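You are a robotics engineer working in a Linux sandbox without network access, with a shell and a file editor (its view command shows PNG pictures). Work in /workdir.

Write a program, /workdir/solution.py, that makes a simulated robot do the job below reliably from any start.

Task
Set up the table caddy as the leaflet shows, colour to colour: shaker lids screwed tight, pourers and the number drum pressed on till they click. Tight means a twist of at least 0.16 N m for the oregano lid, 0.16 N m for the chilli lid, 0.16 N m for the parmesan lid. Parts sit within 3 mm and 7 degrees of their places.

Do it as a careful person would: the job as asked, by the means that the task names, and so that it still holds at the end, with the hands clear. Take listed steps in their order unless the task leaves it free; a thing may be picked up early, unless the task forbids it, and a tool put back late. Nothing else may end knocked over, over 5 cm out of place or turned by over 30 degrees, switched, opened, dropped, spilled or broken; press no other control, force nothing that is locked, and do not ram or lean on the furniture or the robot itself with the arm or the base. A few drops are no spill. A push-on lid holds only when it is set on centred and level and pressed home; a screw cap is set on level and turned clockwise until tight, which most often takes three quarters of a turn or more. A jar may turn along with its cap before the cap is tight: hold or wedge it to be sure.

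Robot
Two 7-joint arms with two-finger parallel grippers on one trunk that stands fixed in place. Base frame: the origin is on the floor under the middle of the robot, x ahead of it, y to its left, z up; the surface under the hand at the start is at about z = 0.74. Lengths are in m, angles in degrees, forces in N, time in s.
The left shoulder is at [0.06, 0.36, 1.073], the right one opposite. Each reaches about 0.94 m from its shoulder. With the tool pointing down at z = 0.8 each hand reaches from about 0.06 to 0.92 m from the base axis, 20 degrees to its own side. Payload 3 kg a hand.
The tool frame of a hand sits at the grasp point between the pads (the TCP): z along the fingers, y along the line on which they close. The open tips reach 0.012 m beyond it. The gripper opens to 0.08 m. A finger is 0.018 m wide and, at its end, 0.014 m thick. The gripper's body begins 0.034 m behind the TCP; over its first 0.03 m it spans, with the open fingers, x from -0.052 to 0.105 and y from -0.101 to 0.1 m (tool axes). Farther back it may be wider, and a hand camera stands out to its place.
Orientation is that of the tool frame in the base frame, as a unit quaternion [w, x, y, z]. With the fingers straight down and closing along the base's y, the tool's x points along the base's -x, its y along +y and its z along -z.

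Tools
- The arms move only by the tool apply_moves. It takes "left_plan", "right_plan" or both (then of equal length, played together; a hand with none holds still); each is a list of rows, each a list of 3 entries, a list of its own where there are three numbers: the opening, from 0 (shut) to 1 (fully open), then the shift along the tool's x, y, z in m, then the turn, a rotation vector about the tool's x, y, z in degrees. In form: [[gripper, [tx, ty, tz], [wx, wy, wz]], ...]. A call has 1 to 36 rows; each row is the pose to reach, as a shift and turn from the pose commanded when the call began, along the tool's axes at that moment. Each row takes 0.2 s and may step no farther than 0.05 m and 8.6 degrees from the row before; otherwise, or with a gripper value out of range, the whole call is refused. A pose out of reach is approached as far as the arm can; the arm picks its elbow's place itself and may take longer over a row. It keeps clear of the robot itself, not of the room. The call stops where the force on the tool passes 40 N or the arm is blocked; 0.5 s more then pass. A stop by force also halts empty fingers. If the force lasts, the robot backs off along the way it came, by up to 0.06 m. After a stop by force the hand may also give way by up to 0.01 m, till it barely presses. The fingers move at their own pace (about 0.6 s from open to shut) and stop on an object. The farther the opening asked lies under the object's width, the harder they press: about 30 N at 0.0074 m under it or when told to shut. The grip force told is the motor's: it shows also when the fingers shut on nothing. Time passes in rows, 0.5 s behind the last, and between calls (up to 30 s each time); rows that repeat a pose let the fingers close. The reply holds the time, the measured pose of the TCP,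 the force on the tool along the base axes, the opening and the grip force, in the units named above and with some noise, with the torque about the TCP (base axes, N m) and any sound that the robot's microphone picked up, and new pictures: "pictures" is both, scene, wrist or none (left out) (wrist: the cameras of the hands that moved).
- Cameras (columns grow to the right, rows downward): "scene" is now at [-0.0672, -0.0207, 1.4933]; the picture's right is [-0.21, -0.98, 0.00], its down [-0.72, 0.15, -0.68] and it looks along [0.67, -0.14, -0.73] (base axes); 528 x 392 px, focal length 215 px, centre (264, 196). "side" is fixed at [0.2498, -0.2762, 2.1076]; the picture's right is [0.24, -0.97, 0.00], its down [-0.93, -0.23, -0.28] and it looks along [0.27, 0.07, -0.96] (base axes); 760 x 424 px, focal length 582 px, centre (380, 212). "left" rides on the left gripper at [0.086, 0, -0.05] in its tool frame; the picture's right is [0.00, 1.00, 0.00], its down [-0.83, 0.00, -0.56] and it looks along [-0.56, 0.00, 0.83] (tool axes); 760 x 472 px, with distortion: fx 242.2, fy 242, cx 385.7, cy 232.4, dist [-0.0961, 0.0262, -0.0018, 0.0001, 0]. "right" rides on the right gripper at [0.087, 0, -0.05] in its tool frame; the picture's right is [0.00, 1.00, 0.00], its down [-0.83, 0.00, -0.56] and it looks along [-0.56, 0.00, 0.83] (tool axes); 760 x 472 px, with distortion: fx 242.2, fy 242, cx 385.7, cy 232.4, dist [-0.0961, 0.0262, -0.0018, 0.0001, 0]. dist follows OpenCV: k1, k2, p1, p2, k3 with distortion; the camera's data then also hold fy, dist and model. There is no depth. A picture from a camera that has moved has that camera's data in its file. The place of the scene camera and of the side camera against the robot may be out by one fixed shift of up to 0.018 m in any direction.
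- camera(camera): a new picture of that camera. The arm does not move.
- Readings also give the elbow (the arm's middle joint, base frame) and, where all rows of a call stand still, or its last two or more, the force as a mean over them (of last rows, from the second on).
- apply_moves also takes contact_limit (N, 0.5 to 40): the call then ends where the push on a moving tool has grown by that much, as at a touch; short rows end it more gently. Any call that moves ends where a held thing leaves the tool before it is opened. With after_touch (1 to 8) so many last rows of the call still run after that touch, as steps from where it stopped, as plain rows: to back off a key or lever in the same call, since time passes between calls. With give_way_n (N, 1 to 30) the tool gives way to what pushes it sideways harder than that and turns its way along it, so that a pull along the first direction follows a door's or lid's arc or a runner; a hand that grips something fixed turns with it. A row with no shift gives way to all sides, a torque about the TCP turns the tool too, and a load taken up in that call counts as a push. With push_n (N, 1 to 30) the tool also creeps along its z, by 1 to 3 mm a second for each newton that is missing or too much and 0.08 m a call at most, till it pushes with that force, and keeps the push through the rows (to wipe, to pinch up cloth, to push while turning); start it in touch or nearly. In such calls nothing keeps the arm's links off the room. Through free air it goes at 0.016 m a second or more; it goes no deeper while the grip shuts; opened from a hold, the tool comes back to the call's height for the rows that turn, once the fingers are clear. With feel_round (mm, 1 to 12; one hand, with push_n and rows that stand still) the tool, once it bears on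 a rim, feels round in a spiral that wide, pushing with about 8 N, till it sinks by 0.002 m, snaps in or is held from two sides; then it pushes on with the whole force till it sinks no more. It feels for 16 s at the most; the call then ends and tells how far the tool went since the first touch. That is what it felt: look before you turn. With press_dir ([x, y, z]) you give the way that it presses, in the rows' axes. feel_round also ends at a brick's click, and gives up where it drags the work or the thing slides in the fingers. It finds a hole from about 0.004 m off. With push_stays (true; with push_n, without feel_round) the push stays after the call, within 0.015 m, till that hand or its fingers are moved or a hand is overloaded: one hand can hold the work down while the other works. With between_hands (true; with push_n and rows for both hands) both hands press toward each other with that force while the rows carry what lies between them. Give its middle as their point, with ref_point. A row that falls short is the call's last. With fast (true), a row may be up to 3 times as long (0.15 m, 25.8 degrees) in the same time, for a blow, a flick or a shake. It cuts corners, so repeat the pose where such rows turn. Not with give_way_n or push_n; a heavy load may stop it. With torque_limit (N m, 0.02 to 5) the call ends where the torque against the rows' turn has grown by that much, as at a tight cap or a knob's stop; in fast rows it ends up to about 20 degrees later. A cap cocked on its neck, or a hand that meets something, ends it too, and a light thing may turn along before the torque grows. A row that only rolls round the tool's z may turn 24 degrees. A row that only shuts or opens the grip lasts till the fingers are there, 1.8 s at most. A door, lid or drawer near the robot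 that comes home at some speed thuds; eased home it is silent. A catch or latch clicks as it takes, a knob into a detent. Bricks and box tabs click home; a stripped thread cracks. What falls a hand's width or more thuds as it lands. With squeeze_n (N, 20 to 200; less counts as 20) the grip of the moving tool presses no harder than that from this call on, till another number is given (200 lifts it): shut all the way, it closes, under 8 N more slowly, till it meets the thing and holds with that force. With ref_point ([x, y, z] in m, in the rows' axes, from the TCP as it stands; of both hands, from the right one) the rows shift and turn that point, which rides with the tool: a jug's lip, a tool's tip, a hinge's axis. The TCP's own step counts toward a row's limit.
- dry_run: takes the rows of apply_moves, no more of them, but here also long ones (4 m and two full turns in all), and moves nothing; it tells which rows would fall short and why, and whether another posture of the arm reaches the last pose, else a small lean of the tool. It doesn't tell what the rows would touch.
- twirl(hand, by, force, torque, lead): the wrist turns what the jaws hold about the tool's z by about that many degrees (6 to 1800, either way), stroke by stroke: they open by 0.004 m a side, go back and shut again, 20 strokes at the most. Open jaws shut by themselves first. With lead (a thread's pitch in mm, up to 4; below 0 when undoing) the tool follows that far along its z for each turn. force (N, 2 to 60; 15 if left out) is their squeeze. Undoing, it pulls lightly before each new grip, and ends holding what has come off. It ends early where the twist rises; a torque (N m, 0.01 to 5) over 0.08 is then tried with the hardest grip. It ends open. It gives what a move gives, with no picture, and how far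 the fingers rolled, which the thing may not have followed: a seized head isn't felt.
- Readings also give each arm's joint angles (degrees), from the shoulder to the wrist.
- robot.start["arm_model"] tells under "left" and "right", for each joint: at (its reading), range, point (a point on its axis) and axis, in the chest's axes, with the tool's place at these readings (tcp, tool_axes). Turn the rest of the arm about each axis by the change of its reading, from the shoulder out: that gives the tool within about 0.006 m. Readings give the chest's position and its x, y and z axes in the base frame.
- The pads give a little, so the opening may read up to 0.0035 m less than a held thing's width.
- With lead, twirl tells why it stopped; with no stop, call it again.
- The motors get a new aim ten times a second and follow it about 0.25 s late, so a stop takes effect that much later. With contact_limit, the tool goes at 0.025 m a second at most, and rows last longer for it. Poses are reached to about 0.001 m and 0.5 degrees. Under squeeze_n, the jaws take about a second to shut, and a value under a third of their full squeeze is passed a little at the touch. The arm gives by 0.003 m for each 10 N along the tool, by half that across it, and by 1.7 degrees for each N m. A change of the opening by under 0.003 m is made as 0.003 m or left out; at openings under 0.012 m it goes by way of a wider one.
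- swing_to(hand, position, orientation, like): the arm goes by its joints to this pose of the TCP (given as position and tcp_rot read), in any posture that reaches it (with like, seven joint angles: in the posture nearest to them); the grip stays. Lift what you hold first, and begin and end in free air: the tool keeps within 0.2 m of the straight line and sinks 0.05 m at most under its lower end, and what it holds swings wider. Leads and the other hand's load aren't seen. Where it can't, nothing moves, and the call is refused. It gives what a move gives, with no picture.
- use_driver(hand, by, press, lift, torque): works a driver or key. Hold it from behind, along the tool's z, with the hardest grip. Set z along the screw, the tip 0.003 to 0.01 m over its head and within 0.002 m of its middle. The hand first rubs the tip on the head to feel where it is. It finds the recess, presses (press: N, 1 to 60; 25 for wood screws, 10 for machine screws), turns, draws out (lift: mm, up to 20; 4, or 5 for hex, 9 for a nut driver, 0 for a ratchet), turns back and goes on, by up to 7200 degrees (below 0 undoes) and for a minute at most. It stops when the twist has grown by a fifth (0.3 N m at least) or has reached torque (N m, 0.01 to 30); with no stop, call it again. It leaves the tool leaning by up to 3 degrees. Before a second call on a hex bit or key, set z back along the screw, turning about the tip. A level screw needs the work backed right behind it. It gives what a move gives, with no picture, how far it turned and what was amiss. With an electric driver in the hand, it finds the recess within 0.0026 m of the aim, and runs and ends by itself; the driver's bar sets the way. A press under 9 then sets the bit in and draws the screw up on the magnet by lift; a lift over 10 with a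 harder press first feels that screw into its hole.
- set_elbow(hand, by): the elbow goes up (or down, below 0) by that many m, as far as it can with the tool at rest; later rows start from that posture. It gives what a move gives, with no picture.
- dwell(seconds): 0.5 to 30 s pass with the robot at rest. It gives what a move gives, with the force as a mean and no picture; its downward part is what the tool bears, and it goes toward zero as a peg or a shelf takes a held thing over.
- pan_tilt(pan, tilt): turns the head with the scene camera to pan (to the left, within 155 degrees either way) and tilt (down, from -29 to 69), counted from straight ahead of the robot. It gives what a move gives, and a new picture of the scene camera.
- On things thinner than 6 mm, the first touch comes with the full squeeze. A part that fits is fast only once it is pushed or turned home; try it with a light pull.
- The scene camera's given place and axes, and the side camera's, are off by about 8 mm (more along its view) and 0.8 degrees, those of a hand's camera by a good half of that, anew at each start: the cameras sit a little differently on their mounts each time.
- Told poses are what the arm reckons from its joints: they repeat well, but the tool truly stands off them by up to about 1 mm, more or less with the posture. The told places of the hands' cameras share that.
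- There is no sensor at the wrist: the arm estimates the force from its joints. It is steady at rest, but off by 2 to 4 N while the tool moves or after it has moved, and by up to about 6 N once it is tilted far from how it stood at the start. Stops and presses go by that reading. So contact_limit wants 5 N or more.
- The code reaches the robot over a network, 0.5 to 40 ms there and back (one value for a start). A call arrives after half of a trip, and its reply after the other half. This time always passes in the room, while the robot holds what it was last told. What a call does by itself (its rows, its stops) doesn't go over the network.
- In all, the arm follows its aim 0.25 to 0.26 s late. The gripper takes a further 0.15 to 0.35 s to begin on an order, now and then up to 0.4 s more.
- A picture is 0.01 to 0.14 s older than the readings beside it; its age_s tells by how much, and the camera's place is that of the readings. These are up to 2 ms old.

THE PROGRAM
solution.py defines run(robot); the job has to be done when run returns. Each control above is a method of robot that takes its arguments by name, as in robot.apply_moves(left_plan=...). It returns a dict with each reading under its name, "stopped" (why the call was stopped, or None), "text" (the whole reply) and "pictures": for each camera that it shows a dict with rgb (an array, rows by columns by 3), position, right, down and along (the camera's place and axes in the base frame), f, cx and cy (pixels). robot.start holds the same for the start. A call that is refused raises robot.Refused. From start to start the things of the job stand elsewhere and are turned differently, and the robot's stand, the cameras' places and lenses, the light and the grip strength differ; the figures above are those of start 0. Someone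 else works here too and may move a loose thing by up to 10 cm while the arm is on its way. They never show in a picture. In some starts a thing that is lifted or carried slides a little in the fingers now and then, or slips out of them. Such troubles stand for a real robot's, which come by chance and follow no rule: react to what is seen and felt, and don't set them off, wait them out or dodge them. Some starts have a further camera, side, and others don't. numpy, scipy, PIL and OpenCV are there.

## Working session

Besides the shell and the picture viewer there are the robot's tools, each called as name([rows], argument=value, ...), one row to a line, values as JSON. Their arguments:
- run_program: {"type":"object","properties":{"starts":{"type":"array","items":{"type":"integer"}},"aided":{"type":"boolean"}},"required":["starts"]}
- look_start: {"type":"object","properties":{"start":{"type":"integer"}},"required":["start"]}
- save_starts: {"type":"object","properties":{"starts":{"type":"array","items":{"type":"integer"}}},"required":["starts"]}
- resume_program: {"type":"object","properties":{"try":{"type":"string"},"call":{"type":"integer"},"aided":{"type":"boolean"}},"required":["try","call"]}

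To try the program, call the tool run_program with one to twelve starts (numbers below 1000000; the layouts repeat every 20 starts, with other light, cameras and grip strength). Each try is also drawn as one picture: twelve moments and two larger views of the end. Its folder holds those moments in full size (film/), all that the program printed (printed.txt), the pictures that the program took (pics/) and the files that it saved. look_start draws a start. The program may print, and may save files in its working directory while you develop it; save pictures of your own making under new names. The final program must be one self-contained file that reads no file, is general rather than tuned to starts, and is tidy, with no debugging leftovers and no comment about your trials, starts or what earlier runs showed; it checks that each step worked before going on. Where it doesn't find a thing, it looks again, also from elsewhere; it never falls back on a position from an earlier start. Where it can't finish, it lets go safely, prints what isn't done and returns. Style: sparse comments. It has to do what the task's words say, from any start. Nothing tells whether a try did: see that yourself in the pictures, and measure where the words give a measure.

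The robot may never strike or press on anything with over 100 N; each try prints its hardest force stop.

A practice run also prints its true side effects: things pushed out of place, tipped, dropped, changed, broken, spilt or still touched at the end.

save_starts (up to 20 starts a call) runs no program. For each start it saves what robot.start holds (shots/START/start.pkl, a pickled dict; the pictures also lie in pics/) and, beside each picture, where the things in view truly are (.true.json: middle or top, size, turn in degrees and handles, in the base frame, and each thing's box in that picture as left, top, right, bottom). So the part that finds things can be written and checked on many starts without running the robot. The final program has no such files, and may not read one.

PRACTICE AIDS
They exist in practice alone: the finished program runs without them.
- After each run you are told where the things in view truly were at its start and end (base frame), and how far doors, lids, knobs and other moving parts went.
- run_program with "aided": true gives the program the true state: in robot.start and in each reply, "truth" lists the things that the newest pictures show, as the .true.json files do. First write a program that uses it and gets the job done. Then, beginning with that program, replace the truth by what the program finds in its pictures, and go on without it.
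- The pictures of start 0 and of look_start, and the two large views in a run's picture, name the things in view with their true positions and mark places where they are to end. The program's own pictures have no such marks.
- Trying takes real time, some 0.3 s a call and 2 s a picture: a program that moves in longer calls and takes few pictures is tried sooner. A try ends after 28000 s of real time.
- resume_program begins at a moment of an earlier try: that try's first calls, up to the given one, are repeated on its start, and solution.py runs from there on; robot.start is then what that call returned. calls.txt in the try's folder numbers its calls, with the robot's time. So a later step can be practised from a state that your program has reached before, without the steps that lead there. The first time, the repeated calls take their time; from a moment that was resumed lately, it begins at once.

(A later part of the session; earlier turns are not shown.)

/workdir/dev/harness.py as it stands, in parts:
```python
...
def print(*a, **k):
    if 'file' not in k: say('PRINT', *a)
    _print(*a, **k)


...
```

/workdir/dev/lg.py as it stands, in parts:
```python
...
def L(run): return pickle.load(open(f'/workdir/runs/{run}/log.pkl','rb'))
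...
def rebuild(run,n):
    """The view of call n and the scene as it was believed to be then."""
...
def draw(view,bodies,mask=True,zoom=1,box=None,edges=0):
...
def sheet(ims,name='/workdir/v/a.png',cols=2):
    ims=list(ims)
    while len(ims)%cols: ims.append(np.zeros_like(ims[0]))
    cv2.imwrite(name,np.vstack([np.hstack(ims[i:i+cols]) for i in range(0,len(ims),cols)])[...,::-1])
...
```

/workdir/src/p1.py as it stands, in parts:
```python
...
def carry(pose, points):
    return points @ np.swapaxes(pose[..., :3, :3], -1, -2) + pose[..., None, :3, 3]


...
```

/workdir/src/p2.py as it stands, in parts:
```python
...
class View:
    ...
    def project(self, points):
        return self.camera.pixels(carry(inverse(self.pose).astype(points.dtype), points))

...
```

```bash
cd /workdir; sed -n 300,600p src/p4.py; cat dev/build.py; ls dev runs; cat /tmp/ed.py /tmp/st.py
```

```text
        arm.origin = plan.start._replace(pose=target), part.pose
        self.take_over(arm, part, grip)

    def take_over(self, arm, part, grip):
        """Works out how the part sits between the fingers that have just closed on it."""
        view = arm.look()
        held = inverse(view.hand) @ part.pose
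        held[:3] = Rotation.align_vectors([(0, 1, 0)], [held[:3, :3] @ grip[:3, 1]])[0].as_matrix() @ held[:3]
        held[1, 3] -= (held @ grip)[1, 3]
        part.pose = view.hand @ held
        fit = self.scene.measure(part, [view], (0.0005, 0.0005, 0.0003, 0, 0, 0), reaches=(4, 2))
        arm.load, arm.grasp = part, inverse(view.hand) @ fit.pose
        arm.seen = self.scene.load_in_view(arm, view, arm.grasp, (3, 2))
        arm.seen = self.scene.load_in_view(arm, view, arm.seen.pose, (3, 2))

    def check_load(self, arm):
        """Makes sure that the part is still held, and gives the view that shows how."""
        if abs(arm.width - arm.load.width) > 0.008:
            raise Trouble("it slipped")
        view = arm.look()
        self.scene.track_load(arm, view)
        return view

    def hand_for(self, arm, pose, near):
        """The hand's pose that brings the held part to pose, turned about its axis to come closest to near."""
        wish = inverse(pose) @ near @ arm.grasp
        angle = np.degrees(np.arctan2(wish[1, 0] - wish[0, 1], wish[0, 0] + wish[1, 1]))
        if arm.load.turns:
            angle = round(angle * arm.load.turns / 360) * 360 / arm.load.turns
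        return pose @ spin(angle) @ inverse(arm.grasp)

    def lower(self, arm, target):
        """Goes down toward target, and a little past it, till it touches. Gives the hand's height over target."""
        goal = up(-0.01) @ target
        arm.follow(line(arm.aim, goal, 0.003) + [goal], contact_limit=7)
        height = arm.pose[2, 3] - target[2, 3]
        arm.aim = up(height) @ target
        return height

    def release(self, arm, play):
        part = arm.load
        part.pose = arm.pose @ arm.grasp
        arm.load = arm.grasp = None
        arm.set_fingers(part.width + play)
        return max(0, carry(part.pose, part.corners)[:, 2].max() - arm.pose[2, 3]) + 0.025

    def set_down(self, arm, station, pose):
        """Puts the held part on the table."""
        part = arm.load
        self.travel(arm, station)
        if not arm.holds_load():
            raise Trouble("it slipped")
        self.scene.track_load(arm, arm.look())
        target = self.hand_for(arm, pose, station.pose)
        arm.move(up(0.012) @ target, hold=0)
        self.lower(arm, target)
        clear = self.release(arm, PICK_PLAY)
        part.pose = pose
        arm.rise(clear)

    def seat(self, plan):
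        """Puts the held part into or onto its base, trying neighbouring spots where it lands on the rim."""
        arm, part, scene = plan.arm, plan.arm.load, self.scene
        self.travel(arm, plan.end, part.entry + 0.05)
        views = [self.check_load(arm)]
        scene.track_caddy(views)
        arm.move(up(part.entry + 0.012) @ self.hand_for(arm, scene.goal(part), plan.end.pose))
        for offset in probes(0.001 if part.kind == "post" else 0.0014):
            scene.track_base(part, views + [self.check_load(arm)])
            views = []
            target = self.hand_for(arm, scene.goal(part), plan.end.pose)
            across = target[:3, 1] * (1, 1, 0)
            target = frame(offset[0] * np.cross((0, 0, 1), across) + offset[1] * across) @ target
            arm.move(up(part.entry + 0.004) @ target, hold=0)
            height = self.lower(arm, target)
            if not -0.006 < height < part.entry + 0.006:
                raise Trouble(f"the {part.base} isn't where it was")
            if height < 0.75 * part.entry and self.press_home(arm, target):
                break
            arm.move(up(part.entry + 0.01) @ target)
        else:
            raise Trouble("it won't go in")
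        clear = self.release(arm, RELEASE_PLAY)
        part.pose, part.placed = scene.goal(part), True
        scene.caddy.empty.discard(part.name)
        arm.rise(clear)

    def press_home(self, arm, target):
        """Pushes a part that has entered its place the rest of the way. Tells whether it got there."""
        if arm.load.kind in ("pourer", "drum"):
            for force in (26, 30):
                if not arm.clicked:
                    arm.push([arm.aim] * 8, force)
            return arm.clicked
        if arm.pose[2, 3] - target[2, 3] > 0.003:
            arm.push([arm.aim] * 6, 12)
        return arm.pose[2, 3] - target[2, 3] < 0.45 * arm.load.entry

    def reach_lid(self, lid):
        """Takes a hand over the lid. Gives it, the end of its stroke as seen from the lid, and the stroke's angle."""
        plan, angle = self.planner.stroke(lid)
        if not angle:
            raise Trouble("no room to turn it")
        self.travel(plan.arm, plan.start, 0.05)
        plan.arm.set_fingers(TIP_OPENING)
        return plan.arm, frame(-lid.pose[:3, 3]) @ plan.end.pose, angle

    def screw(self, lid):
        """Turns the lid with the fingertips on its top; their push keeps the shaker from turning along."""
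        arm, offset, widest = self.reach_lid(lid)
        views = [arm.look()]
        self.scene.track_caddy(views)
        fit = self.scene.measure(lid, views, (0.002, 0.002, 0, 0, 0, 0))
        if fit.traced > 40 and fit.share < 0.1:
            lid.placed = False
            raise Trouble("it has come off")
        axis = frame((fit.pose if fit.share > 0.35 else lid.pose)[:3, 3])
        end, turns, depths, stalled = axis @ offset, [0], [0], False
        arm.move(up(0.012) @ axis @ spin(widest) @ offset, hold=0)
        while not stalled and len(turns) < 3 * THREAD_TURN / min(widest, LAST_STROKE):
            start = axis @ spin(widest if turns[-1] + widest < THREAD_TURN + 20 else min(widest, LAST_STROKE)) @ offset
            reached = arm.rub(start, end, 30)
            turns.append(turns[-1] + np.linalg.norm(steps_of(inverse(start) @ reached)[3:]))
            depths.append(end[2, 3] - reached[2, 3])
            stalled = turns[-1] > THREAD_TURN + 80 and depths[-1] - np.interp(turns[-1] - 120, turns, depths) < 0.00045
        arm.rise(0.03)
        if not stalled or abs(max(depths) - THREAD_DEPTH) > 0.0018:
            raise Trouble("it didn't screw down")
        lid.tight = True

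    def straighten(self, lid):
        """Makes sure that the shaker stands upright; one that leans is drawn back by its lid."""
        for _ in range(4):
            views = self.check_caddy()
            lid.pose = up(-THREAD_DEPTH) @ self.scene.goal(lid)
            fit = self.scene.measure(lid, views, (0.006, 0.006, 0, 0, 0, 0), reaches=(10, 6, 3, 2))
            if fit.share < 0.35 or np.linalg.norm((fit.pose - lid.pose)[:2, 3]) < 0.004:
                return
            arm, offset, angle = self.reach_lid(lid)
            start, end = (frame(pose[:3, 3] + (0, 0, 0.005)) @ spin(angle) @ offset for pose in (fit.pose, lid.pose))
            arm.move(up(0.012) @ start, hold=0)
            arm.rub(start, end, 12)
            arm.rise(0.03)
        raise Trouble("the shaker stands askew")

    # The steps of the job

    def clear_away(self, part, shun):
        plan = self.planner.aside(part, self.scene.table, shun)
        rest = plan.end.pose @ inverse(plan.start.pose) @ part.pose
        self.pick(part, plan)
        self.set_down(plan.arm, plan.end, rest)
        raise Outdated()

    def make_room(self):
        """Moves parts that would get hemmed in, and draws the caddy nearer if its far side lacks room."""
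        caddy, planner = self.scene.caddy, self.planner
        plan = planner.caddy_move()
        goal, blockers = caddy.pose, []
        if plan:
            goal = plan.end.pose @ inverse(plan.start.pose) @ caddy.pose
            swept = planner.gaps(carry(np.array(line(caddy.pose, goal, 0.01)), caddy.key.skin()), [caddy])
            blockers = [body for body, gap in swept.items() if gap.min() < 0.006 and isinstance(body, Part)]
            for station in (plan.start, plan.end):
                blockers += planner.in_the_way(station.pose, RIM_WIDTH + PICK_PLAY, caddy)
        for blocker in blockers or planner.hemmed_in(goal):
            self.clear_away(blocker, carry(goal, caddy.key.skin()))
        if plan:
            self.draw_caddy(plan, goal)

    def draw_caddy(self, plan, goal):
        arm, caddy, opening = plan.arm, self.scene.caddy, RIM_WIDTH + PICK_PLAY
        grip = inverse(caddy.pose) @ plan.start.pose
        self.travel(arm, plan.start, 0.08)
        arm.set_fingers(opening)
        self.scene.track_caddy([arm.look()])
        arm.move(up(0.02) @ caddy.pose @ grip, hold=0)
        arm.move(caddy.pose @ grip, step=0.005, contact_limit=12)
        arm.set_fingers(0)
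        arm.follow(line(arm.aim, plan.end.pose, 0.005, 3))
        caddy.pose = goal
        arm.set_fingers(opening)
        arm.rise(0.06)
        self.check_caddy()

    def install(self, part):
        """Takes the part to its place, by way of the table if it has to be gripped anew."""
        scene = self.scene
        if not part.placed:
            if part.pose is None:
                self.hunt(part)
            if part.pose is None:
                raise Trouble("it can't be found")
            plan, final = self.planner.transfer(part, scene.goal(part), scene.table)
            for station, play in ((plan.start, PICK_PLAY), (plan.end, RELEASE_PLAY)):
                for blocker in self.planner.in_the_way(station.pose, part.width + play, part):
                    self.clear_away(blocker, station.pose[None, :3, 3])
            rest = plan.end.pose @ inverse(plan.start.pose) @ part.pose
            self.pick(part, plan)
            if not final:
                self.set_down(plan.arm, plan.end, rest)
                part.relayed = True
                raise Outdated()
            self.seat(plan)
        if part.kind == "lid":
            if not part.tight:
                self.screw(part)
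            self.straighten(part)
        self.done.add(part.name)

    def let_go(self, arm):
        """Puts what a hand holds back where it came from, or else straight down."""
        try:
            if arm.holds_load():
                self.set_down(arm, *arm.origin)
        except Trouble:
            if arm.holds_load():
                drop = carry(arm.pose @ arm.grasp, arm.load.corners)[:, 2].min() - TABLE
                self.lower(arm, up(-drop) @ arm.aim)
                arm.rise(self.release(arm, PICK_PLAY))

    def recover(self):
        """Frees the hands, and looks for the caddy and for what they have lost."""
        for arm in self.arms:
            self.let_go(arm)
            lost = arm.load
            if lost:
                self.release(arm, PICK_PLAY)
                self.hunt(lost)
        self.check_caddy()

    def attempt(self, name, step, *arguments):
        """Runs a step till it works, or has failed four times."""
        failures, failed = 0, any(arm.load for arm in self.arms)
        for _ in range(14):
            try:
                if failed:
                    self.recover()
                    failed = False
                if failures < 4:
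                    step(*arguments)
                return
            except Outdated:
                pass
            except (Trouble, self.robot.Refused) as trouble:
                print(f"{name}: {trouble}")
                failures, failed = failures + 1, True

    def run(self):
        self.survey()
        self.attempt("table caddy", self.make_room)
        for part in map(self.scene.parts.get, ORDER * 2):
            if part.name not in self.done and part.base in (self.scene.caddy.name, *self.done):
                self.attempt(part.name, self.install, part)

    def finish(self):
        for step, arm in product((self.let_go, self.park), self.arms):
            try:
                step(arm)
            except (Trouble, self.robot.Refused) as trouble:
                print(f"{arm.side} arm: {trouble}")


def run(robot):
    job = Job(robot)
    try:
        job.run()
    except (Trouble, robot.Refused) as trouble:
        print(f"Stopped: {trouble}")
    finally:
        job.finish()
    missing = [name for name in ORDER if name not in job.done]
    print("Not done: " + ", ".join(missing) if missing else "The caddy is set up.")
import sys
src=''.join(open(f'/workdir/src/p{i}.py').read() for i in (1,2,3,4))
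if len(sys.argv)>1 and sys.argv[1]=='final': open('/workdir/solution.py','w').write(src)
else:
    resume=sys.argv[2] if len(sys.argv)>2 and sys.argv[2]!='-' else None
    extra=sys.argv[3] if len(sys.argv)>3 else ''
    open('/workdir/solution.py','w').write(src+open('/workdir/dev/harness.py').read()+f'\nRESUME = {resume!r}\n'+extra+'\n')
dev:
build.py
cam.py
harness.py
kin.py
leaflets.pkl
lg.py
lids.py
mock.py
slides.py
sum.py
tp.py
tv.py
x2.py
x3.py
x4.py
xcore.py

runs:
002_start4
003_start4
004_start0
005_start12
005_start17
006_start17
007_start17
008_start17
009_start17
010_start17
011_start17
012_start1
012_start11
012_start13
012_start16
012_start18
012_start19
012_start2
012_start3
012_start4
012_start6
012_start8
012_start9
014_start0
014_start13
014_start17
014_start4
014_start7
015_start0
015_start13
015_start17
015_start2
015_start4
015_start9
016_start0
017_start0
017_start11
017_start2
017_start4
017_start8
017_start9
018_start4
019_start4
020_start21
020_start23
020_start25
020_start26
020_start29
020_start36
def sub(f,a,b,n=1):
    f=f'/workdir/src/{f}.py' if '/' not in f else f
    s=open(f).read(); assert s.count(a)>=1,(f,a); assert n is None or s.count(a)==n,(f,a,s.count(a)); open(f,'w').write(s.replace(a,b))
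exec(open('/workdir/dev/lg.py').read())
def restore(path):
    class U(pickle.Unpickler):
        def persistent_load(s,n): return globals()[n]
    job=U(open(path,'rb')).load(); fresh=make_parts()
    for k,p in job.scene.parts.items():
        keep={x:getattr(p,x) for x in('pose','placed','relayed','tight') if hasattr(p,x)}
        p.__dict__.update(fresh[k].__dict__); p.__dict__.update(keep)
    return job
```

```bash
cd /workdir; cat dev/harness.py; cat dev/lg.py; cat dev/sum.py; cat dev/mock.py; ls runs/020_start29 | head -50
```

```text
# ================= dev harness =================
import pickle, time, traceback, os
np.set_printoptions(precision=1, suppress=True, linewidth=220)
H = dict(log=[], looks=[], truth={}, n=0, t=0, job=None, phase='')


def say(*a):
    with open('dev.txt', 'a') as f: print(f"[{H['n']} {H['t']:.0f}s]", *a, file=f)


_print = print
def print(*a, **k):
    if 'file' not in k: say('PRINT', *a)
    _print(*a, **k)


class Rec:
    def __init__(s, robot):
        s.__dict__.update(robot=robot, start=robot.start, Refused=robot.Refused)
        for t in robot.start.get('truth', []): H['truth'][t['name']] = t

    def __getattr__(s, n):
        if n.startswith('__'): raise AttributeError(n)
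        def f(**kw):
            H['n'] += 1
            try: r = getattr(s.robot, n)(**kw)
            except s.Refused as e:
                say('REFUSED', n, e); H['n'] -= 1; raise
            H['t'] = r.get('time_s', H['t'])
            for t in r.get('truth', []): H['truth'][t['name']] = dict(t, n=H['n'])
            H['log'].append((H['n'], n, kw, {k: v for k, v in r.items() if k != 'pictures'}))
            if n != 'camera':
                extra = [l for l in r['text'].split('\n') if not l.startswith(('left_', 'right_', 'chest', 'head', 'time_s', 'left joints', 'right joints', 'pictures')) and 'changed by as much' not in l]
                extra = [l for l in extra if 'stops so far' not in l]
                if extra: say('   >', n, ' | '.join(extra)[:260])
            return r
        return f


def terr(body, pose=None):
    t = H['truth'].get(body.name)
    pose = body.pose if pose is None else pose
    if not t or pose is None: return '?'
    d = (carry(pose, np.array([[0, 0, body.height / 2]]))[0] - t['centre']) * 1e3
    return f"{d} tilt {tilt_of(pose):.1f}/{t['tilt']}" + ('' if H['n'] - t.get('n', 0) < 2 else ' (old)')


def wrap(cls, name, before=None, after=None):
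    old = getattr(cls, name)
    def new(self, *a, **k):
        if before: before(self, *a, **k)
        r = old(self, *a, **k)
        if after: after(self, r, *a, **k)
        return r
    setattr(cls, name, new)


def snap(arm, view):
    sc = H['job'].scene
    H['looks'].append(dict(n=H['n'], side=arm.side, hand=view.hand.copy(), opening=view.opening, mount=arm.camera.mount.copy(), phase=H['phase'],
        balance=arm.camera.balance, poses={k: None if b.pose is None else b.pose.copy() for k, b in sc.bodies.items()}, load=arm.load and arm.load.name, grasp=arm.grasp,
        placed=[k for k, b in sc.bodies.items() if b.placed], truth=dict(H['truth']), table=sc.table))


def phase(label):
    def f(self, *a, **k): H['phase'] = label
    return f


def lean_of(p): return np.degrees(np.arctan2(-p[2, 0], -p[2, 2]))
def head_of(p): return np.degrees(np.arctan2(-p[0, 1], p[1, 1]))


def checkpoint(job, part):
    say('=====', part.name)
    keep = [(a.robot, a.camera.palette) for a in job.arms]; robot = job.robot; job.robot = None
    over = {k: job.__dict__.pop(k) for k in ('survey', 'make_room', 'install') if k in job.__dict__}
    for a in job.arms: a.robot = a.camera.palette = None
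    try:
        import io
        class P(pickle.Pickler):
            def persistent_id(s, o): return o.__name__ if isinstance(o, type) and globals().get(o.__name__) is o and o.__module__ == Job.__module__ else None
        with open(f"state_{H['n']}.pkl", 'wb') as f: P(f).dump(job)
    except Exception as e: say('no checkpoint', e)
    for a, k in zip(job.arms, keep): a.robot, a.camera.palette = k
    job.robot = robot; job.__dict__.update(over)


def restore(path, robot):
    class U(pickle.Unpickler):
        def persistent_load(s, n): return globals()[n]
    job = U(open(path, 'rb')).load()
    cube = np.stack(np.meshgrid(*[np.arange(64) * 4 + 1.5] * 3, indexing="ij"), -1).reshape(-1, 3)
    for a in job.arms:
        a.robot = robot; a.camera.palette = (255 * classify(cube, a.camera.balance)).astype(np.uint8)
    fresh = make_parts()
    for k, p in job.scene.parts.items():
        keep = {x: getattr(p, x) for x in ('pose', 'placed', 'relayed', 'tight') if hasattr(p, x)}
        p.__dict__.update(fresh[k].__dict__); p.__dict__.update(keep)
    return job


def after_lower(job, h, arm, target, *a, **k):
    p = arm.load; T = H['truth']; s = ''
    if p and p.name in T and p.base in T:
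        b = T[p.base]; g = carry(frame(b['centre'], (0, 0, b['yaw'])), p.seat[None, :3, 3])[0]
        d = (np.array(T[p.name]['centre']) - g) * 1e3; y = target[:3, 1]
        s = f"true off x {d @ np.cross((0, 0, 1), y):.1f} y {d @ y:.1f} z {T[p.name]['centre'][2]} tilt {T[p.name]['tilt']}"
    say(f'  lower h={h * 1e3:.1f}', 'stop' if arm.stopped else 'free', 'dev', (arm.pose - target)[:2, 3] * 1e3, 'F', arm.force, s)


def instrument():
    wrap(Arm, 'look', after=lambda arm, v: snap(arm, v))
    wrap(Job, 'install', before=checkpoint)
    wrap(Job, 'survey', after=lambda j, r: say('survey', '; '.join(f"{''.join(w[:2] for w in k.split())} {terr(b).split(' tilt')[0]}" for k, b in j.scene.bodies.items())))
    wrap(Job, 'hunt', before=lambda j, p: (say('HUNT', p.name), phase('hunt')(j)), after=lambda j, r, p: say(' hunted', terr(p)))
    wrap(Job, 'pick', before=lambda j, p, pl: (phase('pick ' + p.name)(j), say(f' pick {p.name} {pl.arm.side} cost {pl.cost:.1f} lean {lean_of(pl.start.pose):.0f}>{lean_of(pl.end.pose):.0f} head {head_of(pl.start.pose):.0f}>{head_of(pl.end.pose):.0f}')))
    wrap(Job, 'take_over', before=lambda j, a, p, g: (phase('closed ' + p.name)(j), say(f'  closed w={a.width}', terr(p))), after=lambda j, r, a, p, g: say('  grasp', terr(p, a.pose @ a.grasp), f'seen {a.seen.share:.2f}/{a.seen.traced}', steps_of(a.seen.pose @ inverse(a.grasp)) * ([1e3] * 3 + [1] * 3)))
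    wrap(Job, 'seat', before=lambda j, pl: phase('seat ' + pl.arm.load.name)(j))
    wrap(Job, 'set_down', before=lambda j, arm, *a: (phase('down ' + arm.load.name)(j), say('  set down')))
    wrap(Job, 'screw', before=lambda j, p: phase('screw ' + p.name)(j), after=lambda j, r, p: say('  screwed', H['truth'].get(p.name, {}).get('centre')))
    wrap(Scene, 'load_in_view', after=lambda s, f, a, v, g, r: a.seen is not None and H['phase'][:6] != 'closed' and say(f'   load {f.share:.2f}/{f.traced}', steps_of(f.pose @ inverse(a.seen.pose)) * ([1e3] * 3 + [1] * 3), terr(a.load, v.hand @ a.grasp)))
    wrap(Scene, 'measure', after=lambda s, f, b, v, *a, **k: H['phase'][:4] in ('seat', 'scre') and all(b is not x.load for x in H['job'].arms) and say(f'   {b.kind} {f.share:.2f}/{f.traced} moved', (f.pose - b.pose)[:3, 3] * 1e3, terr(b, f.pose)))
    wrap(Job, 'lower', after=after_lower)
    wrap(Job, 'press_home', after=lambda j, r, a, *x: a.load.kind in ('pourer', 'drum') and say('  press', r, a.force, H['truth'].get(a.load.name, {}).get('centre'), 'est', terr(a.load, a.pose @ a.grasp)))
    wrap(Arm, 'follow', after=lambda a, r, *x, **k: 'push_n' in k and H['phase'][:4] == 'scre' and say('   stroke z', a.pose[2, 3], a.force, [(t['centre'], t['yaw']) for t in (H['truth'].get(H['phase'][6:]), H['truth'].get(H['phase'][6:-3] + 'shaker')) if t]))
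    wrap(Job, 'straighten', before=lambda j, p: phase('scre2 ' + p.name)(j), after=lambda j, r, p: say('  upright', [(t['centre'], t['tilt']) for t in (H['truth'].get(p.name), H['truth'].get(p.base)) if t], 'caddy', terr(j.scene.caddy)))
    wrap(Job, 'recover', before=lambda j: (say('RECOVER'), phase('recover')(j)))
    wrap(Job, 'make_room', before=phase('room'))
    wrap(Job, 'draw_caddy', after=lambda j, r, *a: say('drawn', terr(j.scene.caddy), H['truth'].get('table caddy')))
    wrap(Job, 'clear_away', before=lambda j, p, *a: say(' aside', p.name))
    oldsettle, oldconfirm = Matcher.settle, Scene.confirm
    def confirm(s, part, views, *a):
        rec = []; before = part.pose
        Matcher.settle = lambda m, p: (rec.append(oldsettle(m, p)), rec[-1])[1]
        try: ok = oldconfirm(s, part, views, *a)
        finally: Matcher.settle = oldsettle
        d = np.linalg.norm((part.pose - before)[:3, 3])
        if not a or not ok or d > .005: say('   confirm', part.name, ok, f'{rec[0][0]:.2f}/{max(r[0] for r in rec):.2f}' if rec else 'unseen', f'moved {d * 1e3:.0f}', terr(part))
        return ok
    Scene.confirm = confirm
    old = Job.__init__
    def init(self, robot):
        H['job'] = self
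        if not RESUME: old(self, robot)
        else:
            self.__dict__.update(restore(RESUME, robot).__dict__)
            self.survey = self.make_room = lambda: None; self.robot = robot
    Job.__init__ = init


real_run = run


def run(robot):
    instrument(); t0 = time.process_time()
    if RESUME: H['n'] = int(RESUME.split('_')[-1][:-4])
    try: real_run(Rec(robot))
    except Exception: traceback.print_exc(file=__import__('sys').stdout)
    finally:
        say('cpu', round(time.process_time() - t0))
        pickle.dump(dict(log=H['log'], looks=H['looks']), open('log.pkl', 'wb'))
import os; os.environ['OPENBLAS_NUM_THREADS']='1'
import sys,pickle,time,json,glob
exec(''.join(open(f'/workdir/src/p{i}.py').read() for i in (1,2,3,4)))
np.set_printoptions(precision=3,suppress=True,linewidth=220)
from PIL import Image
import functools
@functools.lru_cache(4)
def L(run): return pickle.load(open(f'/workdir/runs/{run}/log.pkl','rb'))
def qpose(r,h):
    q=r[h+'_tcp_rot']; return frame(r[h+'_position'],Rotation.from_quat([*q[1:],q[0]]).as_rotvec(degrees=True))
def lean_of(p): return np.degrees(np.arctan2(-p[2,0],-p[2,2]))
def head_of(p): return np.degrees(np.arctan2(-p[0,1],p[1,1]))
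def calls(run,a,b,names=()):
    for n,name,kw,r in L(run)['log']:
        if a<=n<=b:
            h=kw.get('hand') or kw.get('camera') or ('left' if 'left_plan' in kw else 'right')
            s=f'{n} {name} {h} '
            if name=='apply_moves':
                rows=kw[h+'_plan']; s+=f"{len(rows)} rows last {rows[-1][0]:.2f} {np.array(rows[-1][1])} {np.array(rows[-1][2]).round(1)} { {k:v for k,v in kw.items() if 'plan' not in k and k!='press_dir'} }"
            if h+'_position' in r:
                p=qpose(r,h); s+=f" -> {p[:3,3]} lean {lean_of(p):.0f} head {head_of(p):.0f} w {r[h+'_gripper_width']} F {r[h+'_contact_force']} q {np.array(r[h+'_joint angles']).round()} {str(r.get('stopped') or '')[:40]}"
            for t in r.get('truth',[]):
                if any(x in t['name'] for x in names): s+=f"\n        {t['name']} {t['centre']} yaw {t['yaw']} tilt {t['tilt']}"
            print(s)
def rebuild(run,n):
    """The view of call n and the scene as it was believed to be then."""
    looks=L(run)['looks']; i=next(i for i,x in enumerate(looks) if x['n']==n); k=looks[i]
    f=sorted((x for x in glob.glob(f'/workdir/runs/{run}/pics/*.png') if '/000_' not in x),key=lambda x:int(x.split('/')[-1].split('_')[0]))[i]; assert k['side'] in f
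    pic=json.load(open(f[:-3]+'json')); pic['rgb']=np.array(Image.open(f).convert('RGB'))
    cam=Camera(pic,k['hand']); cam.mount=k['mount'].copy(); cam.balance=k['balance']
    if cam.balance is not None:
        cube=np.stack(np.meshgrid(*[np.arange(64)*4+1.5]*3,indexing='ij'),-1).reshape(-1,3); cam.palette=(255*classify(cube,cam.balance)).astype(np.uint8)
    v=View(cam,pic,k['hand'][:3,3],k['opening']); v.hand=k['hand'].copy()
    sc=Scene(); sc.table=k['table']
    for name,b in sc.bodies.items():
        b.pose=k['poses'].get(name); b.placed=name in k['placed']
        if b.placed: b.on=b.base; sc.caddy.empty.discard(name)
    if k['load']: sc.bodies[k['load']].pose=v.hand@k['grasp']
    return v,sc,k
def draw(view,bodies,mask=True,zoom=1,box=None,edges=0):
    im=view.rgb.copy()
    if mask: im[view.clear==0]//=2
    x0,y0,x1,y1=box or (0,0,760,472)
    im=cv2.resize(im[y0:y1,x0:x1],None,fx=zoom,fy=zoom,interpolation=cv2.INTER_CUBIC)
    def dot(u,c):
        if abs(u).max()<2000: cv2.circle(im,(int(round((u[0]-x0+.5)*zoom-.5)),int(round((u[1]-y0+.5)*zoom-.5))),int(zoom>2),c,-1)
    for b in bodies:
        if b.pose is None: continue
        for piece in b.outline(carry(inverse(b.pose),view.pose[:3,3])[0]):
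            for u in view.project(carry(b.pose,piece[1])): dot(u,(0,255,255))
        if edges:
            for u in trace(b,b.pose,view,edges)[1]: dot(u,(255,0,0))
    return im
def sheet(ims,name='/workdir/v/a.png',cols=2):
    ims=list(ims)
    while len(ims)%cols: ims.append(np.zeros_like(ims[0]))
    cv2.imwrite(name,np.vstack([np.hstack(ims[i:i+cols]) for i in range(0,len(ims),cols)])[...,::-1])
if len(sys.argv)>3 and sys.argv[0].endswith('lg.py'): calls(sys.argv[1],int(sys.argv[2]),int(sys.argv[3]),sys.argv[4:])
def survey_views(run):
    looks=[k for k in L(run)['looks'] if k['phase']=='']; cams={}; views=[]
    later=L(run)['looks'][len(looks):]
    for k in looks:
        v,sc,_=rebuild(run,k['n']); h=k['side']
        if h not in cams:
            last=[x for x in L(run)['looks'] if x['side']==h][-1]; cam=cams[h]=v.camera; cam.mount=last['mount'].copy(); cam.balance=last['balance']
            cube=np.stack(np.meshgrid(*[np.arange(64)*4+1.5]*3,indexing='ij'),-1).reshape(-1,3); cam.palette=(255*classify(cube,cam.balance)).astype(np.uint8)
        v.camera=cams[h]; views.append(v)
    sc=Scene(); k=later[0]; sc.table=k['table']; sc.caddy.pose=k['poses']['table caddy']; sc.leaflet.pose=k['poses']['leaflet']
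    return views,sc,looks[-1]['truth']
import sys,glob,re
for f in sorted(x for p in sys.argv[1:] for x in glob.glob(f'/workdir/runs/{p}*/dev.txt')):
    print('##',f.split('/')[-2]); cur=''; probes={}; conf=[]
    for l in open(f):
        l=l.rstrip()
        if '=====' in l: cur=l.split('===== ')[1]
        if 'lower h=' in l: probes[cur]=probes.get(cur,0)+1
        m=re.search(r'confirm (.*) True (\d\.\d+)/(\d\.\d+) moved (\d+)',l)
        if m and int(m[4])<6:
            if float(m[2])<.45: conf.append(m[1]+' '+m[2])
            continue
        if re.search(r'PRINT|RECOVER|HUNT|hunted|confirm.*(False|moved \d\d|moved [6-9])|REFUSED|aside|drawn|cpu|heard: (?!snap)|left the tool|passed its limit|blocked|short',l) and 'is set up' not in l: print('  ',l[:200])
    print('   probes',{k:v for k,v in probes.items() if v>1},'low',conf)
exec(open('/workdir/dev/tp.py').read()); exec(open('/workdir/src/p4.py').read())
class Mock:
    class Refused(Exception): pass
    def __init__(s,st):
        s.start=st; s.t=0; s.calls=0; s.pics=0; s.a={h:Arm(Fake(st),h) for h in('left','right')}; s.worst=(1,None); s.job=None
    def reply(s,stop=None,text=''):
        s.calls+=1; r={'stopped':stop,'text':text,'time_s':s.t}
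        for h,a in s.a.items():
            x,y,z,w=Rotation.from_matrix(a.pose[:3,:3]).as_quat()
            r.update({h+'_position':a.pose[:3,3].tolist(),h+'_tcp_rot':[w,x,y,z],h+'_joint angles':np.degrees(a.joints),h+'_gripper_width':a.width,h+'_contact_force':[0,0,0]})
        return r
    def apply_moves(s,left_plan=None,right_plan=None,**o):
        h='left' if left_plan else 'right'; a=s.a[h]; rows=left_plan or right_plan; p0=a.pose; prev=np.eye(4); assert len(rows)<=36; k=3 if o.get('fast') else 1; text='heard: click' if 'push_n' in o else ''
        me=next(x for x in s.job.arms if x.side==h)
        for g,t,w in rows:
            assert 0<=g<=1
            f=frame(t,w); d=steps_of(inverse(prev)@f); assert np.linalg.norm(d[:3])<=.05*k and np.linalg.norm(d[3:])<=8.6*k,d; prev=f
            a.pose=p0@f; q,ok=a.chain.solve(a.pose[None],a.joints[None]); a.joints=q[0]; s.t+=max(.2,np.linalg.norm(d[:3])/.025*('contact_limit' in o))
            if not ok[0]: print('  unreachable row',s.cur.name,np.degrees(q[0]).round())
            w=max(g*.08,s.cur.width if g==0 else 0)
            if abs(w-a.width)>.001: s.t+=.8
            a.width=w
            if s.cur:
                gap=s.job.planner.gaps(carry(a.pose[None],hand_points(a.width)),[s.cur,me.load])
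                for b,v in gap.items():
                    if v[0]<s.worst[0] and b.name!=s.cur.base: s.worst=(float(v[0].round(4)),s.cur.name,b.name)
        s.t+=.5
        if 'push_n' in o and rows[-1][0]>0:
            ang=np.linalg.norm(rows[-1][2])
            s.cur.turn=getattr(s.cur,'turn',0)+ang; a.pose[2,3]-=.003+min(s.cur.turn,540)/360*.003
        return s.reply(text=text)
    def swing_to(s,hand,position,orientation,like):
        a=s.a[hand]; w,x,y,z=orientation; a.pose=frame(position,Rotation.from_quat([x,y,z,w]).as_rotvec(degrees=True)); a.joints=np.radians(like); s.t+=2; return s.reply()
    def camera(s,camera): s.pics+=1; return {'pictures':s.start['pictures']}
def align(body,pose,views,sigma,**k): return Fit(pose.copy(),100,100,1)
class View:
    def hide(s,b): pass
    def __init__(s,camera,picture,position,opening): s.hand=M.a['left' if picture is M.start['pictures']['left'] else 'right'].pose.copy(); s.pose=s.hand@camera.mount
Scene.mask=lambda *a: None; Scene.confirm=lambda *a: True; Scene.confirm_around=lambda *a: None
def survey(j):
    arms,B,top=world(S); j.scene.table=top
    for k,b in j.scene.bodies.items(): b.pose=B[k].pose
    j.arms[1].swing(j.arms[1].rest)
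Job.survey=survey
def lower(j,arm,target): arm.move(target); return 0
Job.lower=lower
oldc=Job.make_room
def make_room(j):
    M.cur=j.scene.caddy; M.cur.width=RIM_WIDTH; before=M.cur.pose.copy(); oldc(j)
    if not np.allclose(before,M.cur.pose): print('  caddy moved',steps_of(M.cur.pose)-steps_of(before))
Job.make_room=make_room
old=Job.pick
def pick(j,p,pl): M.cur=p; M.picks+=1; old(j,p,pl)
Job.pick=pick
if __name__=='__main__':
  for S in map(int,sys.argv[1:]):
    M=Mock(pickle.load(open(f'/workdir/shots/{S}/start.pkl','rb'))); M.cur=None; M.picks=0; t0=time.time()
    j=M.job=Job(M); j.run(); j.finish(); print(S,'missing',[n for n in ORDER if n not in j.done],f'{M.t:.0f}s calls {M.calls} pics {M.pics} picks {M.picks} worst',M.worst,f'cpu {time.time()-t0:.0f}',flush=True)
calls.txt
dev.txt
film
film.png
log.pkl
pics
printed.txt
solution.py
state_100.pkl
state_1070.pkl
state_1171.pkl
state_200.pkl
state_30.pkl
state_301.pkl
state_402.pkl
state_48.pkl
state_503.pkl
state_522.pkl
state_542.pkl
state_564.pkl
state_584.pkl
state_603.pkl
state_622.pkl
state_69.pkl
state_703.pkl
state_778.pkl
state_849.pkl
state_868.pkl
state_90.pkl
state_969.pkl
state_97.pkl
```

```bash
cd /workdir; grep -n "pourer" runs/020_start29/dev.txt | cut -c1-220 | head -60; cat runs/020_start29/printed.txt | head -30; ls shots | head -50; cat shots/29/pics/000_scene.true.json | head -c 3000
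```

```text
25:[69 104s] ===== oil pourer
26:[69 104s]  pick oil pourer left cost 2.4 lean -25>65 head -114>-87
27:[73 111s]    confirm oil pourer True 0.73/0.73 moved 0 [-0.6 -0.8  0. ] tilt 90.0/90
28:[76 114s]    confirm oil pourer True 0.78/0.78 moved 0 [-0.5 -0.8  0. ] tilt 90.0/90
40:[90 133s] ===== vinegar pourer
41:[90 133s]  pick vinegar pourer right cost 2.3 lean -35>55 head 120>113
42:[94 140s]    confirm vinegar pourer True 0.77/0.77 moved 0 [ 0.  -0.2  0. ] tilt 90.0/90
43:[97 143s]    confirm vinegar pourer True 0.05/0.44 moved 56 [-18.1  -1.1   4. ] tilt 90.0/111
44:[97 143s] ===== vinegar pourer
45:[97 143s]  pick vinegar pourer right cost 2.2 lean -25>65 head 131>123
46:[100 145s]    confirm vinegar pourer True 0.45/0.61 moved 19 [ 0.1 -1.3  4. ] tilt 90.0/111
47:[100 145s] ===== vinegar pourer
48:[100 145s]  pick vinegar pourer right cost 2.6 lean -25>65 head 40>123
49:[102 148s]    confirm vinegar pourer True 0.56/0.56 moved 2 [ 1.8 -0.5  4. ] tilt 90.0/111
50:[105 150s]    confirm vinegar pourer True 0.43/0.43 moved 1 [ 2.7 -0.1  4. ] tilt 90.0/111
159:[189 217s] PRINT vinegar pourer: it won't go in
164:[200 235s] ===== vinegar pourer
165:[200 235s]  pick vinegar pourer right cost 2.5 lean -25>65 head 41>123
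166:[203 241s]    confirm vinegar pourer True 0.69/0.69 moved 0 [0.4 0.4 4. ] tilt 90.0/111
167:[206 243s]    confirm vinegar pourer True 0.57/0.57 moved 1 [1.1 0.4 4. ] tilt 90.0/111
286:[290 309s] PRINT vinegar pourer: it won't go in
291:[301 326s] ===== vinegar pourer
292:[301 326s]  pick vinegar pourer right cost 2.5 lean -25>65 head 41>123
293:[304 333s]    confirm vinegar pourer True 0.72/0.72 moved 0 [0.5 0.9 4. ] tilt 90.0/111
294:[307 335s]    confirm vinegar pourer True 0.58/0.58 moved 0 [0.9 0.9 4. ] tilt 90.0/111
413:[391 401s] PRINT vinegar pourer: it won't go in
418:[402 418s] ===== vinegar pourer
419:[402 418s]  pick vinegar pourer right cost 2.5 lean -25>65 head 41>123
420:[405 423s]    confirm vinegar pourer True 0.69/0.69 moved 0 [0.9 0.7 4. ] tilt 90.0/111
421:[408 426s]    confirm vinegar pourer True 0.55/0.55 moved 0 [1.  0.2 4. ] tilt 90.0/111
540:[492 492s] PRINT vinegar pourer: it won't go in
606:[606 640s]    confirm vinegar pourer True 0.44/0.69 moved 5 [-2.6 -0.6  4. ] tilt 90.0/111
618:[626 668s]    confirm vinegar pourer True 0.27/0.66 moved 9 [-0.5 -2.3  4. ] tilt 90.0/111
686:[780 916s]    confirm vinegar pourer True 0.35/0.63 moved 6 [1.5 3.5 4. ] tilt 90.0/111
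726:[868 1048s] ===== vinegar pourer
727:[868 1048s]  pick vinegar pourer right cost 2.2 lean -35>55 head 46>102
728:[871 1053s]    confirm vinegar pourer True 0.56/0.56 moved 1 [0.3 2.4 4. ] tilt 90.0/111
729:[874 1056s]    confirm vinegar pourer True 0.48/0.48 moved 0 [0.4 2.5 4. ] tilt 90.0/111
811:[958 1123s] PRINT vinegar pourer: it won't go in
816:[969 1140s] ===== vinegar pourer
817:[969 1140s]  pick vinegar pourer right cost 2.2 lean -35>55 head 45>102
818:[972 1147s]    confirm vinegar pourer True 0.63/0.63 moved 1 [ 0.1 -0.4  4. ] tilt 90.0/111
819:[975 1149s]    confirm vinegar pourer True 0.57/0.57 moved 1 [-0.1 -0.9  4. ] tilt 90.0/111
911:[1059 1216s] PRINT vinegar pourer: it won't go in
916:[1070 1233s] ===== vinegar pourer
917:[1070 1233s]  pick vinegar pourer right cost 2.2 lean -35>55 head 45>102
918:[1073 1239s]    confirm vinegar pourer True 0.62/0.62 moved 1 [-0.1 -0.7  4. ] tilt 90.0/111
919:[1076 1241s]    confirm vinegar pourer True 0.56/0.56 moved 1 [-0.2 -1.3  4. ] tilt 90.0/111
1010:[1160 1309s] PRINT vinegar pourer: it won't go in
1015:[1171 1326s] ===== vinegar pourer
1016:[1171 1326s]  pick vinegar pourer right cost 2.2 lean -35>55 head 45>102
1017:[1174 1333s]    confirm vinegar pourer True 0.62/0.62 moved 1 [ 0.2 -0.1  4. ] tilt 90.0/111
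1018:[1177 1335s]    confirm vinegar pourer True 0.51/0.51 moved 1 [ 0.4 -0.8  4. ] tilt 90.0/111
1119:[1261 1402s] PRINT vinegar pourer: it won't go in
1124:[1273 1422s] PRINT Not done: vinegar pourer
vinegar pourer: it won't go in
vinegar pourer: it won't go in
vinegar pourer: it won't go in
vinegar pourer: it won't go in
vinegar pourer: it won't go in
vinegar pourer: it won't go in
vinegar pourer: it won't go in
vinegar pourer: it won't go in
Not done: vinegar pourer
0
1
10
11
12
13
14
15
16
17
18
19
2
20
21
22
23
24
25
26
27
28
29
3
30
31
32
33
34
35
36
37
38
39
4
5
6
7
8
9
{"time_s": 0.0, "things": [{"name": "table caddy", "centre": [0.674, 0.044, 0.753], "size": [0.27, 0.168, 0.026], "yaw": -178.0, "tilt": 0, "foot_top_z": [0.74, 0.766], "box": [259, 165, 306, 221]}, {"name": "oil cruet", "centre": [0.729, 0.208, 0.805], "size": [0.048, 0.048, 0.13], "yaw": 73.0, "tilt": 0, "foot_top_z": [0.74, 0.87], "box": [240, 152, 252, 183]}, {"name": "vinegar cruet", "centre": [0.819, -0.145, 0.805], "size": [0.048, 0.048, 0.13], "yaw": -151.0, "tilt": 0, "foot_top_z": [0.74, 0.87], "box": [326, 148, 341, 177]}, {"name": "oregano shaker", "centre": [0.466, -0.054, 0.778], "size": [0.044, 0.044, 0.076], "yaw": -110.0, "tilt": 0, "foot_top_z": [0.74, 0.816], "box": [300, 222, 315, 244]}, {"name": "chilli shaker", "centre": [0.677, 0.442, 0.778], "size": [0.044, 0.044, 0.076], "yaw": -51.0, "tilt": 0, "foot_top_z": [0.74, 0.816], "box": [181, 164, 194, 183]}, {"name": "parmesan shaker", "centre": [0.562, 0.295, 0.778], "size": [0.044, 0.044, 0.076], "yaw": 33.0, "tilt": 0, "foot_top_z": [0.74, 0.816], "box": [207, 188, 221, 210]}, {"name": "toothpick dispenser", "centre": [0.736, -0.152, 0.776], "size": [0.032, 0.032, 0.072], "yaw": -113.0, "tilt": 0, "foot_top_z": [0.74, 0.812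], "box": [332, 173, 341, 179]}, {"name": "napkin bundle", "centre": [0.681, -0.135, 0.782], "size": [0.1, 0.03, 0.085], "yaw": -87.0, "tilt": 0, "foot_top_z": [0.74, 0.825], "box": [317, 178, 348, 201]}, {"name": "number post", "centre": [0.465, 0.097, 0.75], "size": [0.02, 0.02, 0.142], "yaw": 74.0, "tilt": 90, "foot_top_z": [0.74, 0.76], "box": [243, 221, 282, 241]}, {"name": "oil pourer", "centre": [0.484, 0.236, 0.755], "size": [0.03, 0.03, 0.052], "yaw": -114.0, "tilt": 90, "foot_top_z": [0.74, 0.77], "box": [216, 214, 231, 225]}, {"name": "vinegar pourer", "centre": [0.504, -0.224, 0.755], "size": [0.03, 0.03, 0.052], "yaw": 119.0, "tilt": 90, "foot_top_z": [0.74, 0.77], "box": [351, 228, 367, 238]}, {"name": "oregano lid", "centre": [0.458, -0.142, 0.748], "size": [0.045, 0.045, 0.016], "yaw": 68.0, "tilt": 0, "foot_top_z": [0.74, 0.756], "box": [326, 237, 340, 251]}, {"name": "chilli lid", "centre": [0.733, -0.233, 0.748], "size": [0.045, 0.045, 0.016], "yaw": -18.0, "tilt": 0, "foot_top_z": [0.74, 0.756], "box": [348, 185, 361, 195]}, {"name": "parmesan lid", "centre": [0.659, -0.233, 0.748], "size": [0.045, 0.045, 0.016], "yaw": -180.0, "tilt": 0, "foot_top_z": [0.74, 0.756], "box": [349, 198, 362, 209]}, {"name": "number drum", "centre": [0.445, 0.339, 0.76], "size": [0.042, 0.042, 0.04], "yaw": 41.0, "tilt": 0, "foot_top_z": [0.74, 0.78], "box": [185, 217, 200, 233]}]}
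```

```bash
cd /workdir; for r in runs/020_* runs/017_*; do awk '/=====/{p=$0} /  grasp/{split(p,a,"===== "); print a[2] " :: " $0}' $r/dev.txt | grep -E "pourer" | cut -c1-200 | head -5; done
```

```text
oil pourer :: [82 124s]   grasp [ 0.2 -0.  -0. ] tilt 90.1/90 seen 0.55/31 [ 0.5 -0.   0.4 -0.  -0.7  0. ]
vinegar pourer :: [104 154s]   grasp [-0.6 -1.2  0.4] tilt 0.2/0 seen 0.51/156 [-0.2  0.3  0.8  0.   0.4 -0. ]
vinegar pourer :: [121 177s]   grasp [-0.3  0.2 -0. ] tilt 90.1/90 seen 0.47/32 [-0.2  0.1  0.5  0.  -1.2  0. ]
oil pourer :: [87 129s]   grasp [-0.8 -0.2 -0. ] tilt 90.1/90 seen 0.88/32 [-0.9  0.2  1.4  0.  -1.4  0. ]
vinegar pourer :: [107 154s]   grasp [-0.1  0.3 -0. ] tilt 90.1/90 seen 0.81/31 [-0.9  0.1  1.1  0.  -1.5 -0. ]
vinegar pourer :: [86 113s]   grasp [ 0.5  0.6 -0. ] tilt 90.1/90 seen 0.88/32 [-0.9 -0.   0.5  0.  -2.7  0. ]
oil pourer :: [509 682s]   grasp [ 0.7  1.  -0. ] tilt 90.1/90 seen 0.75/32 [-0.7  0.   0.6 -0.  -1.4  0. ]
oil pourer :: [78 113s]   grasp [ 0.9 -0.6  0. ] tilt 89.9/90 seen 1.00/31 [-1.  -0.1  1.1  0.  -2.1  0. ]
vinegar pourer :: [98 140s]   grasp [-0.2 -0.4 -0. ] tilt 90.0/90 seen 0.88/32 [-1.4 -0.   0.4 -0.  -1.5  0. ]
oil pourer :: [80 118s]   grasp [ 0.2 -0.8  0. ] tilt 90.0/90 seen 1.00/31 [-0.9 -0.   1.1  0.  -2.2 -0. ]
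vinegar pourer :: [109 155s]   grasp [2.9 3.3 3. ] tilt 90.0/111 seen 0.03/32 [-0.1 -0.  -0.1  0.  -0.  -0. ]
vinegar pourer :: [210 248s]   grasp [1.3 0.5 3. ] tilt 90.0/110 seen 0.29/31 [ 0.5  0.   0.8  0.   0.4 -0. ]
vinegar pourer :: [311 340s]   grasp [0.7 1.2 4. ] tilt 89.9/111 seen 0.29/31 [ 0.7  0.   1.   0.   0.5 -0. ]
vinegar pourer :: [412 430s]   grasp [0.8 0.5 4. ] tilt 90.0/111 seen 0.22/32 [ 0.9 -0.   1.1 -0.   0.3 -0. ]
oil pourer :: [133 196s]   grasp [0.  1.1 0. ] tilt 89.9/90 seen 0.90/31 [-0.3  0.   0.9 -0.  -1.3 -0. ]
vinegar pourer :: [154 226s]   grasp [0.4 0.2 0. ] tilt 90.0/90 seen 0.78/32 [-1.6  0.1  1.3  0.  -0.7 -0. ]
oil pourer :: [77 112s]   grasp [-0.5 -0.2 -0. ] tilt 90.1/90 seen 0.97/32 [-0.4  0.2  0.9 -0.  -2.1  0. ]
vinegar pourer :: [98 139s]   grasp [ 0.2  0.8 -0. ] tilt 90.0/90 seen 0.84/32 [-0.9  0.1  1.1  0.  -1.2  0. ]
oil pourer :: [110 174s]   grasp [-0.3  0.1  0. ] tilt 90.0/90 seen 0.79/33 [-1.3 -0.   1.2  0.  -0.  -0. ]
vinegar pourer :: [132 203s]   grasp [ 0.1 -0.2  0. ] tilt 90.0/90 seen 0.59/32 [-1.8 -0.1  0.8 -0.  -1.2  0. ]
oil pourer :: [85 129s]   grasp [0.3 0.2 0. ] tilt 89.9/90 seen 0.87/31 [-0.5 -0.   1.2  0.  -2.3  0. ]
vinegar pourer :: [106 160s]   grasp [ 0.2  0.6 -0. ] tilt 89.9/90 seen 0.81/31 [-1.   0.   0.5 -0.  -1.8  0. ]
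oil pourer :: [79 127s]   grasp [1.1 0.3 0. ] tilt 0.1/0 seen 0.72/74 [-0.9 -0.7  0.   0.   0.  -0. ]
oil pourer :: [96 151s]   grasp [-0.2 -0.1  0. ] tilt 90.0/90 seen 0.68/31 [-1.  -0.1  0.7 -0.  -2.5 -0. ]
vinegar pourer :: [117 182s]   grasp [-0.3  0.  -0. ] tilt 90.0/90 seen 1.00/32 [-1.1  0.1  1.2  0.  -1.1  0. ]
oil pourer :: [80 114s]   grasp [-1.6 -0.   0. ] tilt 90.0/90 seen 0.88/33 [-0.9 -0.1  1.1 -0.  -1.9 -0. ]
vinegar pourer :: [100 141s]   grasp [-0.4  0.3 -0.5] tilt 0.1/0 seen 0.58/155 [-2.   0.1  3.2  0.  -0.3  0. ]
vinegar pourer :: [119 166s]   grasp [ 0.8  0.  -0. ] tilt 90.1/90 seen 0.78/32 [-2.   0.   1.4  0.  -1.9  0. ]
oil pourer :: [86 138s]   grasp [-0.3 -0.4 -0. ] tilt 90.0/90 seen 0.97/33 [-1.   0.1  1.4  0.  -1.9 -0. ]
vinegar pourer :: [107 167s]   grasp [ 0.5 -0.1  0. ] tilt 90.0/90 seen 0.81/32 [-0.8  0.   0.8  0.  -2.3 -0. ]
```

```bash
cd /workdir; cat > /tmp/a1.py <<'E'
exec(open('/workdir/dev/lg.py').read())
run='020_start29'
print([(k['n'],k['phase']) for k in L(run)['looks'] if 90<=k['n']<=120])
ims=[]
for n in (94,97,102,105,109,114):
    try: v,sc,k=rebuild(run,n)
    except StopIteration: continue
    p=sc.parts['vinegar pourer']; c=v.project(carry(p.pose,p.heart))[0].astype(int)
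    x0=int(np.clip(c[0]-100,0,560)); y0=int(np.clip(c[1]-75,0,322))
    ims.append(draw(v,[p],False,3,(x0,y0,x0+200,y0+150)))
sheet(ims,cols=3)
E
python3 /tmp/a1.py
```

```text
[(94, 'pick vinegar pourer'), (97, 'pick vinegar pourer'), (100, 'pick vinegar pourer'), (102, 'pick vinegar pourer'), (105, 'pick vinegar pourer'), (109, 'closed vinegar pourer'), (112, 'seat vinegar pourer'), (114, 'seat vinegar pourer'), (118, 'seat vinegar pourer')]
```

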